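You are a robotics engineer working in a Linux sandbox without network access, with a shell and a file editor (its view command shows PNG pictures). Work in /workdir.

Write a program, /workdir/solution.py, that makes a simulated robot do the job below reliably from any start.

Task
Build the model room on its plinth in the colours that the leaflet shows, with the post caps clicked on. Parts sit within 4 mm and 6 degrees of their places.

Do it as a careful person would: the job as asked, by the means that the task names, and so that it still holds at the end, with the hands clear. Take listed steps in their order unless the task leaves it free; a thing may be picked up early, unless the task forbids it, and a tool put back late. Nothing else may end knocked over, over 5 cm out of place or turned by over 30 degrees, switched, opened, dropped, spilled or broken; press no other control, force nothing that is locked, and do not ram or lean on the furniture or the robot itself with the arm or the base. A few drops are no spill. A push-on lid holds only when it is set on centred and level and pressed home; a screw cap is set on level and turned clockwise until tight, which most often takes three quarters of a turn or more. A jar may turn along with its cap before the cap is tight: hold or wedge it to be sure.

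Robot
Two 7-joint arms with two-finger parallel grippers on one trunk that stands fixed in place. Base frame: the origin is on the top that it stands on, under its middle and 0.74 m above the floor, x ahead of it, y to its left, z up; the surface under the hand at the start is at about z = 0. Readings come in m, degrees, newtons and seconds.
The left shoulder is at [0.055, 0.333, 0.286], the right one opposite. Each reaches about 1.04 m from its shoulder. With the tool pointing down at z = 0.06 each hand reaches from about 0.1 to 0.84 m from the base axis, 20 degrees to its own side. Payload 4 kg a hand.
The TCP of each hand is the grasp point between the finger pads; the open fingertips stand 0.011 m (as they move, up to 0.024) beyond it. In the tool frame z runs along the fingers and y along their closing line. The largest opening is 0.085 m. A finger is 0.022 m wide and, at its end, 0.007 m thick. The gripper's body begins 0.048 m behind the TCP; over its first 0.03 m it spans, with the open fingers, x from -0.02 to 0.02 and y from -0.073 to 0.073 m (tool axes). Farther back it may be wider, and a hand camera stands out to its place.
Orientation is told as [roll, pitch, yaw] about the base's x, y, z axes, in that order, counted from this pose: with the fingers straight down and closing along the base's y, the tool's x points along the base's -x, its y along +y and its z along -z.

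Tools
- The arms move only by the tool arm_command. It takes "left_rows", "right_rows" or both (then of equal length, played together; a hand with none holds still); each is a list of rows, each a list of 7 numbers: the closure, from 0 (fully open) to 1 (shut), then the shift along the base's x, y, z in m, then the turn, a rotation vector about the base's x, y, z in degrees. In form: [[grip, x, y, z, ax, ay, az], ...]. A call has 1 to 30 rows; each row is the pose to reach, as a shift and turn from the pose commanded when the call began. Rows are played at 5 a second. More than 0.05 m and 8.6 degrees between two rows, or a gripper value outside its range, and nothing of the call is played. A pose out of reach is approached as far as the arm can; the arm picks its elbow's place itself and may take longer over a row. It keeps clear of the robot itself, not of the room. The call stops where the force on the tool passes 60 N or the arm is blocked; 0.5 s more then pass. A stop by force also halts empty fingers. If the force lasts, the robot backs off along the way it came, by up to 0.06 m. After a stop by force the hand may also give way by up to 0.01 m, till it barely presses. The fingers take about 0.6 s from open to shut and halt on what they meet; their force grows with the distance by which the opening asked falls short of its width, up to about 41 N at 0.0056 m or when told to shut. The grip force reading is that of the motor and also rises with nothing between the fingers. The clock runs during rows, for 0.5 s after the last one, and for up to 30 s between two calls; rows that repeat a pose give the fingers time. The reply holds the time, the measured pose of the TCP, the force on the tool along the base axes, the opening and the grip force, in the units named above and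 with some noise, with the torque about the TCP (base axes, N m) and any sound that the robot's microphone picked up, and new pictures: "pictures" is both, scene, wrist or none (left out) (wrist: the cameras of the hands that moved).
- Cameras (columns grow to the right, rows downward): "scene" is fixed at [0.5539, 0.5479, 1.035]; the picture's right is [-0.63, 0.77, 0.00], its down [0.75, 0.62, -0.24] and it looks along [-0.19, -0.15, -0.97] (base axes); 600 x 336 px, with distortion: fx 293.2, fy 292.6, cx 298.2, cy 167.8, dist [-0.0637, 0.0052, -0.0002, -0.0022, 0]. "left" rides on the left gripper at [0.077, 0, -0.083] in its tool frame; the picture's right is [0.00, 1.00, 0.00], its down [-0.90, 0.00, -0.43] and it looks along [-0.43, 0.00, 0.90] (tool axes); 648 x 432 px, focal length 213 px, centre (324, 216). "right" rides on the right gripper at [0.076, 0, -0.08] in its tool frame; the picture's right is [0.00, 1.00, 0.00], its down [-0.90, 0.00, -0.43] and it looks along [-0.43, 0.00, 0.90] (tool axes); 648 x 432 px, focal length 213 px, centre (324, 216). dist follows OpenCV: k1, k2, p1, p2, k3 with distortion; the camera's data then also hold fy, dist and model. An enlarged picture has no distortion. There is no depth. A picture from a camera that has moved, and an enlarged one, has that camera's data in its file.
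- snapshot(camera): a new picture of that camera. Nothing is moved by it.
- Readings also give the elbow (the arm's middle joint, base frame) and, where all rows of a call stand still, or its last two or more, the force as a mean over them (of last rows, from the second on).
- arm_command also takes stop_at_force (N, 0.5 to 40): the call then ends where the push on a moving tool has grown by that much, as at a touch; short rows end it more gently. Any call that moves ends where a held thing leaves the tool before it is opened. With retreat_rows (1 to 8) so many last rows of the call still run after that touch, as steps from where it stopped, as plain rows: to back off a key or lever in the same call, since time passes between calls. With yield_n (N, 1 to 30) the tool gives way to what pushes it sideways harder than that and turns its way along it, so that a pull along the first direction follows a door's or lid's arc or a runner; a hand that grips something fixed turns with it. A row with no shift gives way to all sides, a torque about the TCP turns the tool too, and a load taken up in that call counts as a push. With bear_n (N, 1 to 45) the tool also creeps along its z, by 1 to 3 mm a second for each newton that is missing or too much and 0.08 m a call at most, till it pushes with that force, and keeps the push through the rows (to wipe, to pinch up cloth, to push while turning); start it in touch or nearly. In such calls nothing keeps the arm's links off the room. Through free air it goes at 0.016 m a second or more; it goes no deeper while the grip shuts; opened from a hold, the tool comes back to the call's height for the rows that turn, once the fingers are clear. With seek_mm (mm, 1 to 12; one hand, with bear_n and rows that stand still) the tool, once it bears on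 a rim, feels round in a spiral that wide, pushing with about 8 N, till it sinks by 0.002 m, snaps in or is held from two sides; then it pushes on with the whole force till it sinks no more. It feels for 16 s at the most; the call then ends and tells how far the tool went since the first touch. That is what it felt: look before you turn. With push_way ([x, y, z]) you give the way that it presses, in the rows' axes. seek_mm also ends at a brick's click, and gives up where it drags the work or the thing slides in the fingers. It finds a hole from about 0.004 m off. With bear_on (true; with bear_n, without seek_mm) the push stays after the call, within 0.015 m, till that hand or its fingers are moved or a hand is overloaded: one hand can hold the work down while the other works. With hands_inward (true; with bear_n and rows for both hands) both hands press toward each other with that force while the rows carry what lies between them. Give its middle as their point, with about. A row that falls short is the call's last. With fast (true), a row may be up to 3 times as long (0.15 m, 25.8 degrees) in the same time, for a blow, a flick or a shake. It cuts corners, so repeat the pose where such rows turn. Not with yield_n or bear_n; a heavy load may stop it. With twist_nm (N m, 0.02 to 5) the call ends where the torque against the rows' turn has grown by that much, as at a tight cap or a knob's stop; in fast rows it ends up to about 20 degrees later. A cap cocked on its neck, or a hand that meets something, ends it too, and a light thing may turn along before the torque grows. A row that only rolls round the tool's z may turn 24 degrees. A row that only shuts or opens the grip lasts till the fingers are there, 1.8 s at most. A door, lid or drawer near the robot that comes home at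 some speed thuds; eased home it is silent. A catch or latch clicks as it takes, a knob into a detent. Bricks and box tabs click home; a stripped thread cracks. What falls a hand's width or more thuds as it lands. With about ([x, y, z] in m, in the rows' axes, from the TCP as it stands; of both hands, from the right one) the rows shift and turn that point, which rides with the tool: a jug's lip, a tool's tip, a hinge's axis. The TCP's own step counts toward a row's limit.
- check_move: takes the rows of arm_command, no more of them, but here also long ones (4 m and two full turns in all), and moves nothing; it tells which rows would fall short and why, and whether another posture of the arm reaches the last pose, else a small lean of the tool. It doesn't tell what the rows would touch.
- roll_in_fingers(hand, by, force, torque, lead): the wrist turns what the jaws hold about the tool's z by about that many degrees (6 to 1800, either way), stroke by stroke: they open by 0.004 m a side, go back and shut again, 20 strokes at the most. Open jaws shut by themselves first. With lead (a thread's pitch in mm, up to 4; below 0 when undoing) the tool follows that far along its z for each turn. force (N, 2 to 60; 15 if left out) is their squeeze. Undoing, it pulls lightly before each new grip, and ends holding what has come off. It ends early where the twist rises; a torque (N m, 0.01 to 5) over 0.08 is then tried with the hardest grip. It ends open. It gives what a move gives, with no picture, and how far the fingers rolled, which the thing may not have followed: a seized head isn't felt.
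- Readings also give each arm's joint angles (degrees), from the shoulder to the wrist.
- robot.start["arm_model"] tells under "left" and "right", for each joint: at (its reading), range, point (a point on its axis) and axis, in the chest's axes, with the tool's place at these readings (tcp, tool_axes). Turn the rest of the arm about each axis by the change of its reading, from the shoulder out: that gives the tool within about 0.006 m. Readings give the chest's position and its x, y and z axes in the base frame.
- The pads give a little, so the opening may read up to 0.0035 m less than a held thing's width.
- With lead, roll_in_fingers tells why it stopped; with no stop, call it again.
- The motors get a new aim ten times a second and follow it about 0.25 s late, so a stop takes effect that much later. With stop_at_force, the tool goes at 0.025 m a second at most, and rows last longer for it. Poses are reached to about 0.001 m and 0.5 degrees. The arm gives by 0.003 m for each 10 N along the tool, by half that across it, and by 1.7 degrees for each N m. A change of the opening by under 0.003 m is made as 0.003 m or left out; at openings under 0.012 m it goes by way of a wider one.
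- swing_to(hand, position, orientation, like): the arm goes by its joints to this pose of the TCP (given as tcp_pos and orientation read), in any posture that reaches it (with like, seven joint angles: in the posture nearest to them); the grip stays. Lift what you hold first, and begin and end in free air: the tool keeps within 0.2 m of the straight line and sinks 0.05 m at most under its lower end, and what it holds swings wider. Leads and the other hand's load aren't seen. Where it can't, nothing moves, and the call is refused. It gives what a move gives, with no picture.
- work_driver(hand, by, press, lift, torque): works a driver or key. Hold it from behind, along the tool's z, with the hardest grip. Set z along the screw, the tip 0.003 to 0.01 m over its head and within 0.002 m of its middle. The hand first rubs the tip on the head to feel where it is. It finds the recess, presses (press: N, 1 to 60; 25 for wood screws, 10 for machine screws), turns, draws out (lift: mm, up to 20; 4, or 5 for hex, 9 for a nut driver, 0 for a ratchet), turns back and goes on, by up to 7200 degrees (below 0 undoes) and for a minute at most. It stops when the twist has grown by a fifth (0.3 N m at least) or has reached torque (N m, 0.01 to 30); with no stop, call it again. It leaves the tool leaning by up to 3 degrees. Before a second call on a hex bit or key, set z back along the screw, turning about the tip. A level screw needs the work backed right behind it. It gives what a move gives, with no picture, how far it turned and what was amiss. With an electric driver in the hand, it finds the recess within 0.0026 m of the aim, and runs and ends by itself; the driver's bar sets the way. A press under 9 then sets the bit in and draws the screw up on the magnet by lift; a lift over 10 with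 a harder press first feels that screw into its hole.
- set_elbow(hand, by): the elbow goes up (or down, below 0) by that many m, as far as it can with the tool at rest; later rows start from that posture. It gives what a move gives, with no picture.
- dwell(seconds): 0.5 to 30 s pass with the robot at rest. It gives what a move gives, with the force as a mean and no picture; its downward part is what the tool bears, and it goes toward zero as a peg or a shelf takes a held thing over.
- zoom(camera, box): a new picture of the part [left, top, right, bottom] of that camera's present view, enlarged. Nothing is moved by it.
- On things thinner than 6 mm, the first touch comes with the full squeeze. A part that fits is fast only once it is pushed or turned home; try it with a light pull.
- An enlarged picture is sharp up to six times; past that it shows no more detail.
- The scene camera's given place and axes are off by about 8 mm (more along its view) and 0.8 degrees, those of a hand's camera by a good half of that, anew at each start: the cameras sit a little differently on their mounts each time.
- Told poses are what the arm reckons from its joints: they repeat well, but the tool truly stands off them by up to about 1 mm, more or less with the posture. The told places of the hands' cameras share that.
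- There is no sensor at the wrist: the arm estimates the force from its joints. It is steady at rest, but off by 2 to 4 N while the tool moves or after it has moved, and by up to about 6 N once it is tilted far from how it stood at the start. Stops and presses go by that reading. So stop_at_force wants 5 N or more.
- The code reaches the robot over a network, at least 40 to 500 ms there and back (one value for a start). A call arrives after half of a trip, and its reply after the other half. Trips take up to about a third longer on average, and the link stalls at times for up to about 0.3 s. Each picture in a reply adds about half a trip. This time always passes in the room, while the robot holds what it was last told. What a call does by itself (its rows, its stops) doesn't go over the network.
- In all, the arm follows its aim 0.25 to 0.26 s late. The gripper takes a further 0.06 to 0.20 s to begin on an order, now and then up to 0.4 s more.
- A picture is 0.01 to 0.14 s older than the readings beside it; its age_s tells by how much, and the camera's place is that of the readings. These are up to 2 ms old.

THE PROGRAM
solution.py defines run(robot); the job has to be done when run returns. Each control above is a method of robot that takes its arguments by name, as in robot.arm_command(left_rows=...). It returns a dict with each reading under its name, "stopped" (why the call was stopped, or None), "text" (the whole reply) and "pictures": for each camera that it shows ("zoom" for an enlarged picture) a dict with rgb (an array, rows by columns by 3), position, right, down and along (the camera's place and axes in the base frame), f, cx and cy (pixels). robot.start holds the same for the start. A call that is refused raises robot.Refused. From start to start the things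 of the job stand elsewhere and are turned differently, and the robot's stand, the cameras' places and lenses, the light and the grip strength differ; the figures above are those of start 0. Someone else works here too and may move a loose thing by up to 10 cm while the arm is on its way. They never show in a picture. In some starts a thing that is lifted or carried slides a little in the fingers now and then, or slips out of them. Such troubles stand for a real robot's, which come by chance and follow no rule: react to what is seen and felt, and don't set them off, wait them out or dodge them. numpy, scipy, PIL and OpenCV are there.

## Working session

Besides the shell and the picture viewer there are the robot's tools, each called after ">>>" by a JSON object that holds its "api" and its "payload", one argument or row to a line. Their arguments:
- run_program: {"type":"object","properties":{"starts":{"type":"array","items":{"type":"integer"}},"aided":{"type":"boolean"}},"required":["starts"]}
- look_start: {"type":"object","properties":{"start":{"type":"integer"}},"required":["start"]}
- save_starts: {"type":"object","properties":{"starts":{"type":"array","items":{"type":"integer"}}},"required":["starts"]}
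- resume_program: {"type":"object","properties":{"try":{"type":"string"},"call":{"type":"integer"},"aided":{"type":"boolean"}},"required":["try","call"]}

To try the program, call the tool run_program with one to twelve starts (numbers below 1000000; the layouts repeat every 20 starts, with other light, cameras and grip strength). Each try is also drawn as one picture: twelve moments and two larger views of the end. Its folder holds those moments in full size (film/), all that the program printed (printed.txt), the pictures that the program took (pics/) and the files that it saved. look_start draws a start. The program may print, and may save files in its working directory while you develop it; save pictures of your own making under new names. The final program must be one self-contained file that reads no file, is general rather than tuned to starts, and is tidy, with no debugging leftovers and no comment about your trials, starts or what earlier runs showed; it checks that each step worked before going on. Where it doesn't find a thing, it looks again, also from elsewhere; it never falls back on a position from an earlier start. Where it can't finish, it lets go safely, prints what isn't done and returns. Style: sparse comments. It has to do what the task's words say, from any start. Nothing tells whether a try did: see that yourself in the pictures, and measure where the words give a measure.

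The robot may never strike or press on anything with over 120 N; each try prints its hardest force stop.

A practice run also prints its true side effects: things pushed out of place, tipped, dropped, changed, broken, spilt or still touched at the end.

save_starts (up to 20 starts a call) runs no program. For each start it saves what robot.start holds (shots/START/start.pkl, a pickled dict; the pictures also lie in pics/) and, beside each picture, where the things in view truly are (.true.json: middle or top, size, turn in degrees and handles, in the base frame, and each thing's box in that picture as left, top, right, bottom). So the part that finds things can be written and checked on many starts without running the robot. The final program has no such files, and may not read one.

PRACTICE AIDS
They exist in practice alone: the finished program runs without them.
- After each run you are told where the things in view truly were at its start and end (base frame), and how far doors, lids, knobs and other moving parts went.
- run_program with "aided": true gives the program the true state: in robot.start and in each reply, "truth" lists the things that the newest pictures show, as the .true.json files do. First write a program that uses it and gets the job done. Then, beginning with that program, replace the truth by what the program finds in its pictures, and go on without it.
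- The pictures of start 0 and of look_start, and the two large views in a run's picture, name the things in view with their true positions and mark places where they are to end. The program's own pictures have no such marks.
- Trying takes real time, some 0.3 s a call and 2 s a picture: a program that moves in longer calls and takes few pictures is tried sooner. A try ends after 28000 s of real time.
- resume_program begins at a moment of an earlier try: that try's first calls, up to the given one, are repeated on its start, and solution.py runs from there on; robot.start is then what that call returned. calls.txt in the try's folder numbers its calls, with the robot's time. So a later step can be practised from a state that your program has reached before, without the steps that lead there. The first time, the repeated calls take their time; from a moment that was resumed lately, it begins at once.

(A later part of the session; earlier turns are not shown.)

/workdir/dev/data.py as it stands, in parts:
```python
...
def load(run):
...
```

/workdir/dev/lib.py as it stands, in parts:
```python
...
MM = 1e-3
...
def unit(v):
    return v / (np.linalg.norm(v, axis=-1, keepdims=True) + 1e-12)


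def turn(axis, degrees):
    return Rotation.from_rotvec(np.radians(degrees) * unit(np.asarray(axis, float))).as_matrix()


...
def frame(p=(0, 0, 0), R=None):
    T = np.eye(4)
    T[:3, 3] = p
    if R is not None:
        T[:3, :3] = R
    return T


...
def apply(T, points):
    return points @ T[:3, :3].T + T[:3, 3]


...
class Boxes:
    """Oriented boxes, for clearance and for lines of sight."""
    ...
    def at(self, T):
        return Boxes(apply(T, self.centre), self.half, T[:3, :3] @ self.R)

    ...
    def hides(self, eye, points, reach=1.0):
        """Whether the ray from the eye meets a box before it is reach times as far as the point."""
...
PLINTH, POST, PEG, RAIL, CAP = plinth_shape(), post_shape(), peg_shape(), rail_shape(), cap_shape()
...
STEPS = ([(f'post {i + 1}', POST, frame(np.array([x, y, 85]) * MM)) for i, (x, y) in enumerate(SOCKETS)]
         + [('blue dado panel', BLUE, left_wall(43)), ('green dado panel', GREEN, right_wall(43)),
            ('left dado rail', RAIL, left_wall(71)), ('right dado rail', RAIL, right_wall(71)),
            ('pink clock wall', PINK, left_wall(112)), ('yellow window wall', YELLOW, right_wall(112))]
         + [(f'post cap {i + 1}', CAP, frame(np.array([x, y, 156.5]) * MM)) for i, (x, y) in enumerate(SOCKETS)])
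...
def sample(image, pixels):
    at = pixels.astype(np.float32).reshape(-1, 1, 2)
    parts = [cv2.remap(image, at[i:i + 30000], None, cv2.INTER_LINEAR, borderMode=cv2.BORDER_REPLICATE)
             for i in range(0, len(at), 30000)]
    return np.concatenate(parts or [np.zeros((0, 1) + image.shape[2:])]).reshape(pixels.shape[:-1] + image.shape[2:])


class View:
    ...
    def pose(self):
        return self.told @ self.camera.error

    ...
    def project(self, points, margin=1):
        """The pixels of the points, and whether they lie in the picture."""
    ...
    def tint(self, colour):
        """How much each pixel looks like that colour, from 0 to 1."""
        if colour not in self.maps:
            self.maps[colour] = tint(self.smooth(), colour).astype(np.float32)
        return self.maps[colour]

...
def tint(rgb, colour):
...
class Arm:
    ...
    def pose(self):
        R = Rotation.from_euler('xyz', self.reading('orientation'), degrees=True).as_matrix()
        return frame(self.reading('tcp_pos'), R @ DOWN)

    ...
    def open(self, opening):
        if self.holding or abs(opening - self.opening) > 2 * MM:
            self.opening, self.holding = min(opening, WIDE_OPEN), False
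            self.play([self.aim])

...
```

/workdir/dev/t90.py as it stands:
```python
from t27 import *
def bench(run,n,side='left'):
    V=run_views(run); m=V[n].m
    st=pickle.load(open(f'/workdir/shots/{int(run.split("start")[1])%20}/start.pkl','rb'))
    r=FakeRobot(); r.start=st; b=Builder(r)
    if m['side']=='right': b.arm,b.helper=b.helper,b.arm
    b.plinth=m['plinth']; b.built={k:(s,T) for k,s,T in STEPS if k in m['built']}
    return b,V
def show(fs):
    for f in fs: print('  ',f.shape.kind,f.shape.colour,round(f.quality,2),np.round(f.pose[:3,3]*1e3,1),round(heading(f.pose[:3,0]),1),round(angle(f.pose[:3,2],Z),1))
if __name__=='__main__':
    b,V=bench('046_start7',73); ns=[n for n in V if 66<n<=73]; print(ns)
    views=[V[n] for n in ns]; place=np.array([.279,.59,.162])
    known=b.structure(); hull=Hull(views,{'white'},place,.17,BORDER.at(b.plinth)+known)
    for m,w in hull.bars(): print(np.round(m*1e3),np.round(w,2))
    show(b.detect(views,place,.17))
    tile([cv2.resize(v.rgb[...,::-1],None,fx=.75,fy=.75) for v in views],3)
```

View /workdir/runs/048_start1/film.png

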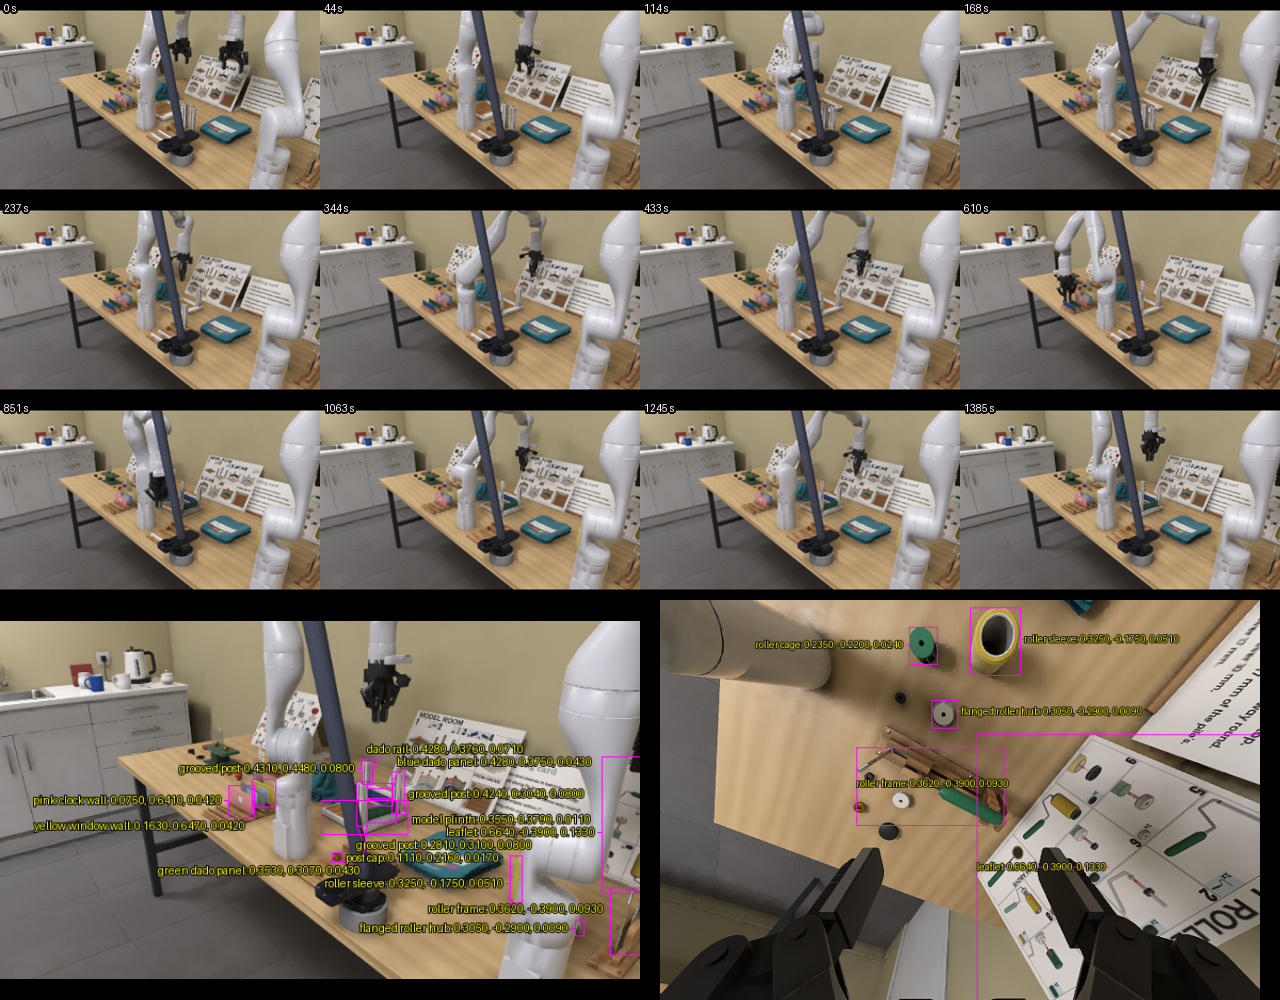

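```bash
cd /workdir/dev && cat > t97.py <<'EOF'
from t90 import *
import re,os
def cases():
    for d in sorted(glob.glob('/workdir/runs/0[34]*')):
        if not (os.path.exists(d+'/log.txt') and os.path.exists(d+'/meta.pkl')): continue
        n=None; got=[]
        for line in open(d+'/log.txt'):
            m=re.match(r'\[(\d+)\]\s*inspect ->',line)
            if m: n=int(m[1]); continue
            if line.startswith('['): n=None
            m=re.match(r'\s+rail/whi q([\d.]+) s[\d.]+ n\d+ \(([-\d.,]+)\)y([-\d.]+)t([\d.]+) true\(([-\d,]+)\)',line)
            if m and n:
                p,t=np.array(eval(m[2])),np.array(eval(m[5])); tilt=float(m[4])
                real=np.linalg.norm(p-t)<12
                regular=real and abs(t[2]-15)<1
                if (tilt in (0,90,180)) and float(m[1])>.6: got.append((n,float(m[1]),p,float(m[3]),tilt,real,regular))
        if got: yield os.path.basename(d),got
def feats(pose,views,screens):
    out=[]
    for pts in ([(x,0,0) for x in (73,79,85)],[(-x,0,0) for x in (73,79,85)]):
        P=apply(pose,np.array(pts)*MM); w=[]
        for v in views:
            px,ins=v.project(P); w.append(sample(v.tint('white'),px[ins&~(screens+v.hand).hides(v.eye,P,np.inf)]))
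        w=np.concatenate(w); out.append(w.sum()/(len(w)+1))
    side=unit(np.cross(Z,pose[:3,0]))
    for s in (1,-1):
        P=np.array([pose[:3,3]+x*pose[:3,0]+s*y*side for x in np.arange(-.06,.061,.02) for y in (.02,.03,.04,.05)]); w=[]
        for v in views:
            px,ins=v.project(P); w.append(sample(v.tint('white'),px[ins&~(screens+v.hand).hides(v.eye,P,np.inf)]))
        w=np.concatenate(w); out.append(w.sum()/(len(w)+1))
    return max(out[:2]),max(out[2:])
if __name__=='__main__':
    rows=[];k=0
    for run,got in cases():
        k+=1
        got=[g for g in got if not g[6] or (k%8==0 and g is got[0])]
        if not got: continue
        seen=[]; 
        try: b,V=bench(run,got[0][0])
        except Exception as e: continue
        for n,q,p,yaw,tilt,real,regular in got:
            if sum(np.linalg.norm(p-s)<15 for s in seen)>1 or n not in V: continue
            seen.append(p); ns=[m for m in V if m<=n][-3:]; m=V[n].m
            scr=PLINTH.boxes.at(m['plinth'])+sum((s.boxes.at(m['plinth']@T) for nm,s,T in STEPS if nm in m['built']),Boxes())
            e,s=feats(frame(p*MM,turn(Z,yaw)@turn(X,tilt)),[V[i] for i in ns],scr)
            rows.append((real,q,round(float(e),2),round(float(s),2),run,n,p.round().tolist()))
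    pickle.dump(rows,open('t97.pkl','wb'))
    R=[r for r in rows if r[0]]; print('real',len(R),'q min',sorted(r[1] for r in R)[:6])
    for r in sorted(R,key=lambda r:-r[2])[:5]+sorted(R,key=lambda r:-r[3])[:4]: print('  ',r[1:])
    G=[r for r in rows if not r[0]]; print('ghost',len(G))
    for r in sorted(G,key=lambda r:-r[1])[:36]: print('  ',r[1:])
EOF
timeout 560 python3 t97.py
```

```text
real 45 q min [0.72, 0.74, 0.8, 0.83, 0.92, 0.96]
   (0.97, 0.5, 0.11, '042_start317', 63, [426.0, 582.0, 16.0])
   (1.1, 0.31, 0.26, '042_start317', 21, [441.0, 589.0, 15.0])
   (1.03, 0.24, 0.23, '046_start1', 391, [331.0, 335.0, 30.0])
   (0.8, 0.2, 0.24, '042_start317', 77, [411.0, 580.0, 14.0])
   (1.07, 0.11, 0.01, '036_start78', 210, [440.0, 497.0, 7.0])
   (1.1, 0.0, 0.48, '033_start63', 207, [394.0, 590.0, 16.0])
   (1.15, 0.0, 0.47, '046_start8', 92, [439.0, 590.0, 15.0])
   (1.16, 0.0, 0.46, '036_start74', 203, [396.0, 591.0, 15.0])
   (1.13, 0.0, 0.46, '039_start80', 214, [446.0, 591.0, 15.0])
ghost 53
   (0.96, 0.86, 0.55, '033_start101', 58, [553.0, 214.0, 2.0])
   (0.95, 0.86, 0.77, '048_start1', 96, [615.0, 368.0, 3.0])
   (0.93, 0.75, 0.65, '046_start8', 125, [-74.0, 371.0, -0.0])
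   (0.92, 0.9, 0.48, '033_start101', 46, [553.0, 212.0, 2.0])
   (0.88, 0.86, 0.46, '048_start1', 177, [615.0, 168.0, 3.0])
   (0.86, 0.86, 0.54, '036_start121', 51, [553.0, 214.0, 1.0])
   (0.86, 0.88, 0.73, '048_start1', 35, [615.0, 399.0, 5.0])
   (0.85, 0.9, 0.34, '046_start8', 167, [-84.0, 475.0, 10.0])
   (0.83, 0.9, 0.42, '030_start61', 57, [553.0, 212.0, 4.0])
   (0.83, 0.89, 0.68, '030_start61', 63, [564.0, 503.0, 4.0])
   (0.83, 0.9, 0.49, '039_start181', 45, [553.0, 213.0, 3.0])
   (0.82, 0.88, 0.51, '033_start81', 57, [552.0, 214.0, 2.0])
   (0.82, 0.88, 0.49, '040_start301', 59, [552.0, 215.0, 1.0])
   (0.82, 0.89, 0.76, '046_start1', 171, [614.0, 362.0, 4.0])
   (0.82, 0.9, 0.36, '046_start17', 149, [-96.0, 560.0, 11.0])
   (0.81, 0.9, 0.69, '046_start8', 174, [-77.0, 188.0, 8.0])
   (0.8, 0.9, 0.49, '036_start161', 38, [553.0, 214.0, 4.0])
   (0.8, 0.86, 0.68, '040_start301', 47, [560.0, 436.0, 3.0])
   (0.8, 0.9, 0.48, '040_start301', 53, [553.0, 214.0, 4.0])
   (0.8, 0.9, 0.48, '046_start1', 39, [553.0, 213.0, 2.0])
   (0.8, 0.9, 0.47, '046_start1', 183, [615.0, 173.0, 3.0])
   (0.8, 0.9, 0.72, '048_start1', 109, [615.0, 359.0, 2.0])
   (0.79, 0.9, 0.7, '046_start8', 189, [-82.0, 386.0, 0.0])
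   (0.79, 0.75, 0.66, '048_start1', 177, [615.0, 262.0, 3.0])
   (0.78, 0.85, 0.68, '033_start101', 343, [606.0, 314.0, 3.0])
   (0.78, 0.9, 0.5, '036_start141', 38, [553.0, 213.0, 4.0])
   (0.77, 0.9, 0.5, '033_start81', 45, [552.0, 213.0, 4.0])
   (0.77, 0.86, 0.73, '036_start121', 57, [564.0, 504.0, 4.0])
   (0.77, 0.89, 0.62, '046_start1', 57, [562.0, 444.0, 4.0])
   (0.76, 0.9, 0.5, '036_start121', 45, [554.0, 213.0, 4.0])
   (0.75, 0.9, 0.37, '033_start101', 293, [585.0, 210.0, 6.0])
   (0.75, 0.0, 0.03, '039_start116', 212, [480.0, 614.0, 18.0])
   (0.74, 0.87, 0.67, '033_start101', 52, [564.0, 503.0, 4.0])
   (0.74, 0.9, 0.45, '033_start101', 333, [606.0, 209.0, 5.0])
   (0.73, 0.85, 0.7, '033_start81', 51, [561.0, 446.0, 5.0])
   (0.73, 0.89, 0.67, '046_start1', 57, [564.0, 504.0, 4.0])
```

```bash
cd /workdir/dev && python3 - <<'EOF'
import json,glob,pickle,numpy as np
for s in range(20):
    got={}
    for f in glob.glob(f'/workdir/shots/{s}/**/*.true.json',recursive=True):
        d=json.load(open(f)); d=d if isinstance(d,list) else d.get('things',d)
        for t in d:
            if 'leaflet' in t['name'] or 'card' in t['name']: got[(t['name'],tuple(np.round(t.get('centre',t.get('middle')),2)))]=np.round(t.get('size'),2).tolist()
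    print(s,[(k[1],v) for k,v in got.items()])
for run in ('046_start1','033_start101','040_start301'):
    last={}
    for m in pickle.load(open(f'/workdir/runs/{run}/meta.pkl','rb')):
        for t in m['truth']:
            if 'leaflet' in t['name'] and t['centre'][1]>0:
                c=tuple(np.round(t['centre'],3))
                if last.get('c')!=c: print(run,m['n'],c); last['c']=c
EOF
grep -n "def hides" -A16 src/p1_geometry.py
```

```text
0 []
1 [((np.float64(0.65), np.float64(0.36), np.float64(0.13)), [0.42, 0.19, 0.26])]
2 []
3 []
4 []
5 []
6 []
7 []
8 []
9 []
10 []
11 []
12 []
13 []
14 []
15 []
16 []
17 []
18 []
19 []
046_start1 20 (np.float64(0.647), np.float64(0.355), np.float64(0.133))
046_start1 97 (np.float64(0.706), np.float64(0.343), np.float64(0.134))
046_start1 99 (np.float64(0.704), np.float64(0.33), np.float64(0.133))
046_start1 101 (np.float64(0.707), np.float64(0.31), np.float64(0.135))
046_start1 141 (np.float64(0.703), np.float64(0.31), np.float64(0.133))
033_start101 24 (np.float64(0.647), np.float64(0.355), np.float64(0.133))
033_start101 266 (np.float64(0.665), np.float64(0.358), np.float64(0.133))
033_start101 289 (np.float64(0.667), np.float64(0.358), np.float64(0.133))
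033_start101 295 (np.float64(0.677), np.float64(0.361), np.float64(0.133))
033_start101 329 (np.float64(0.681), np.float64(0.362), np.float64(0.133))
033_start101 339 (np.float64(0.692), np.float64(0.365), np.float64(0.133))
040_start301 20 (np.float64(0.647), np.float64(0.355), np.float64(0.133))
180:    def hides(self, eye, points, reach=1.0):
181-        """Whether the ray from the eye meets a box before it is reach times as far as the point."""
182-        start = self.local(eye[None])
183-        way = (points - eye)[None] @ self.R + 1e-12
184-        a, b = (-self.half[:, None] - start) / way, (self.half[:, None] - start) / way
185-        low, high = np.minimum(a, b), np.maximum(a, b)
186-        enter = np.maximum(np.maximum(low[..., 0], low[..., 1]), low[..., 2])
187-        leave = np.minimum(np.minimum(high[..., 0], high[..., 1]), high[..., 2])
188-        return ((enter < leave) & (enter < reach) & (leave > 0)).any(0)
189-
190-    def skin(self, step):
191-        out = [np.zeros((0, 3))]
192-        for centre, half, R in zip(self.centre, self.half, self.R):
193-            ticks = [np.linspace(-1, 1, int(np.ceil(2 * h / step)) + 1) for h in half]
194-            grid = np.stack(np.meshgrid(*ticks), -1).reshape(-1, 3)
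195-            out.append((grid[np.abs(grid).max(1) > 0.999] * half) @ R.T + centre)
196-        return np.vstack(out)
```

```bash
cd /workdir && awk -F'[][]' '$2>=90 && $2<=102' runs/046_start1/moves.txt | cut -c1-130; awk -F'[][]' '$2>=86 && $2<=104 && /^\[/' runs/046_start1/log.txt | cut -c1-260; echo; awk -F'[][]' '($2>=258 && $2<=266) || ($2>=284 && $2<=295)' runs/033_start101/moves.txt | cut -c1-130; echo; grep -v "measure\|cap/gol" runs/046_start1/log.txt | sed -n 1,24p | cut -c1-330
```

```text
[90] arm l  (354.9,379.4,205.1) F (0.5,0.2,-0.3) w 0.0312   J(-16,7,-7,120,1,53,114)
[92] arm l  (355.4,379.0,204.9) F (-0.3,-0.5,0.3) w 0.0312   J(-6,7,4,120,-0,53,1)
[94] arm l  (355.6,379.3,204.6) F (-0.1,0.1,0.5) w 0.0312   J(3,6,14,121,-2,53,-112)
[96] arm l  (694.7,269.3,209.4) F (-6.2,1.2,7.8) w 0.0312   J(9,50,10,46,-7,83,-112)
[98] arm l  (695.6,268.6,203.7) F (-3.3,0.1,3.9) w 0.0312   J(1,52,-14,45,11,84,-5)
[100] arm l  (695.6,269.3,206.9) F (-5.6,1.1,7.5) w 0.0312   J(-6,54,-34,45,27,86,102)
[102] arm l  (180.9,145.7,201.7) F (0.8,-0.4,-0.2) w 0.0312   J(-22,-8,-69,130,-9,53,130)
[87]    > arm l bear=12 seek=3 (425.3,302.7,131.4) F (0.8,1.0,1.7) w 0.022 it sank and bears again, or is held from two sides; the commanded pose 
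[87]  plant -> True tcp(425.3,302.7,131.4) seat(424.5,303.9,131.4) () true(425,303,85)y-92t1
[95]  find_in_place -> off(0.0,0.2,-0.1)t0.0 seat(424.6,303.9,85.1) true(424,304,85)y-92t0
[95]  measure_pegs -> (-72.1,72.1)
[95] do =========== post 2 t=237 cpu=48
[101]  inspect -> 

[258] arm l  (553.6,214.2,205.5) F (-0.7,0.6,-1.2) w 0.0281   J(20,32,11,83,-6,66,-110)
[260] arm l  (553.0,213.8,204.1) F (-0.3,1.3,-1.2) w 0.0281   J(2,33,-18,83,11,66,-9)
[262] arm l  (552.5,213.6,203.8) F (-2.7,0.1,-0.4) w 0.0281   J(-13,40,-47,82,30,71,92)
[264] arm l  (554.8,247.6,204.5) F (0.1,0.8,-1.4) w 0.0308   J(6,31,-6,84,3,65,-48)
[265] arm l  (555.8,257.5,43.7) F (-2.2,0.9,-0.9) w 0.0308   J(12,44,6,95,-5,42,-91)
[285] arm r  (359.8,-330.5,329.9) F (1.2,0.2,2.3) w 0.0851   J(21,-2,21,104,1,78,120)
[286] arm l  (66.0,134.1,204.7) F (-1.2,2.0,-1.3) w 0.0581   J(52,-8,-30,134,-5,53,-102)
[287] arm l  (65.9,134.0,235.0) F (-0.4,0.9,-3.2) w 0.0581   J(55,-12,-26,130,-6,61,-101)
[288] arm l  (553.7,213.3,205.2) F (0.1,1.4,-1.8) w 0.0581   J(22,32,14,83,-8,66,-108)
[290] arm l  (553.6,213.0,204.9) F (-0.7,1.2,-1.6) w 0.0581   J(5,33,-13,82,8,66,-6)
[292] arm l  (553.2,212.5,204.7) F (0.5,1.4,-1.4) w 0.0581   J(-11,38,-43,82,27,70,94)
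[294] arm l  (582.1,250.4,49.2) F (-1.8,0.8,2.4) w 0.022   J(1,51,-24,85,34,56,50)

[26]  sweep -> wall/ye0.98(162,647) cap/go0.97(111,216) wall/pi0.92(73,640) dado/bl0.76(-16,635) dado/gr0.73(25,640) rail/wh0.66(45,136) rail/wh0.65(553,213) rail/wh0.61(565,504) rail/wh0.60(259,854) rail/wh0.58(586,117) rail/wh0.56(11,160) rail/wh0.53(14,142) rail/wh0.51(560,431) cap/go0.46(144,617) post/wh0.43(558,443) dado/gr
[26] set_up -> left plinth(246.9,407.9,0.0)y-179.7 true(246,408,0)y-180t0 cam(-2.8,2.4,2.8)(-0.19,0.22,-0.48)
[26] drag (318.5,385.5,46.0) pitch0 by(108.8,-34.1,0.0)
[31] find_plinth 
[33] find_plinth -> (355.7,379.1,0.1) true(355,379,0)y178t0
[33] do =========== post 1 t=81 cpu=25
[39]  inspect -> 
       rail/whi q0.80 s0.67 n319 (553.1,213.3,2.3)y-92.1t90.0 true(55,160,15)y-90t0
[45]  inspect -> 
       rail/whi q1.14 s0.91 n371 (11.0,160.4,15.3)y-89.9t0.0 true(10,160,15)y-90t0
       rail/whi q1.14 s0.92 n343 (56.0,160.5,15.3)y-90.0t0.0 true(55,160,15)y-90t0
[45]   untwist left [152.1 -16.6  48.1 136.5  14.9  55.4  95.6]
[49]   untwist -> [  35.    -1.4   19.7   99.7    0.4   81.8 -120.4]
[57]  inspect -> 
       rail/whi q0.73 s0.66 n245 (563.7,504.0,4.1)y87.8t90.0 true(55,160,15)y-90t0
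       rail/whi q0.77 s0.65 n248 (561.5,444.0,3.5)y87.7t90.0 true(55,160,15)y-90t0
       post/whi q0.57 s0.45 n185 (569.3,507.5,2.1)y58.8t90.0 true(170,214,90)y-90t0
[63]  inspect -> 
[71]  inspect -> 
       post/whi q1.01 s0.81 n221 (170.6,160.5,89.9)y90.0t0.0 true(170,160,90)y-90t0
       post/whi q0.97 s0.79 n209 (170.6,106.4,90.2)y90.4t0.0 true(170,106,90)y-90t0
[71]  pick post/whi q0.97 s0.79 n209 (170.6,106.4,90.2)y90.4t0.0 true(170,106,90)y-90t0 grip(0,0,44) pitch0 cost0.0 open38
[76]  pick -> w0.022
[87]    > arm l bear=12 seek=3 (425.3,302.7,131.4) F (0.8,1.0,1.7) w 0.022 it sank and bears again, or is held from two sides; the commanded pose 
```

```bash
cd /workdir && python3 - <<'EOF'
import glob,pickle,numpy as np,os
# every other thing that moved in any logged run
OWN=('model plinth','grooved post','dado','wall','post cap','rack')
for d in sorted(glob.glob('runs/0[2-4]*')):
    if not os.path.exists(d+'/meta.pkl'): continue
    M=pickle.load(open(d+'/meta.pkl','rb'))
    if not isinstance(M,list): continue
    first={}; worst={}
    for m in M:
        for t in m['truth'] or []:
            if 'centre' not in t or (any(k in t['name'] for k in OWN) and 'grey' not in t['name']): continue
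            c=np.array(t['centre']); L=first.setdefault(t['name'],[])
            near=[f for f in L if np.linalg.norm(f-c)<.12]
            if not near: L.append(c); continue
            dist=min(np.linalg.norm(f-c) for f in near)
            if dist>.006 and 'leaflet' in t['name'] and dist>worst.get(t['name'],(0,))[0]: worst[t['name']]=(round(dist*1e3),m['n'])
    if worst: print(os.path.basename(d),worst)
EOF
```

```text
033_start101 {'leaflet': (18, 266)}
046_start1 {'leaflet': (60, 97)}
046_start8 {'leaflet': (7, 156)}
```

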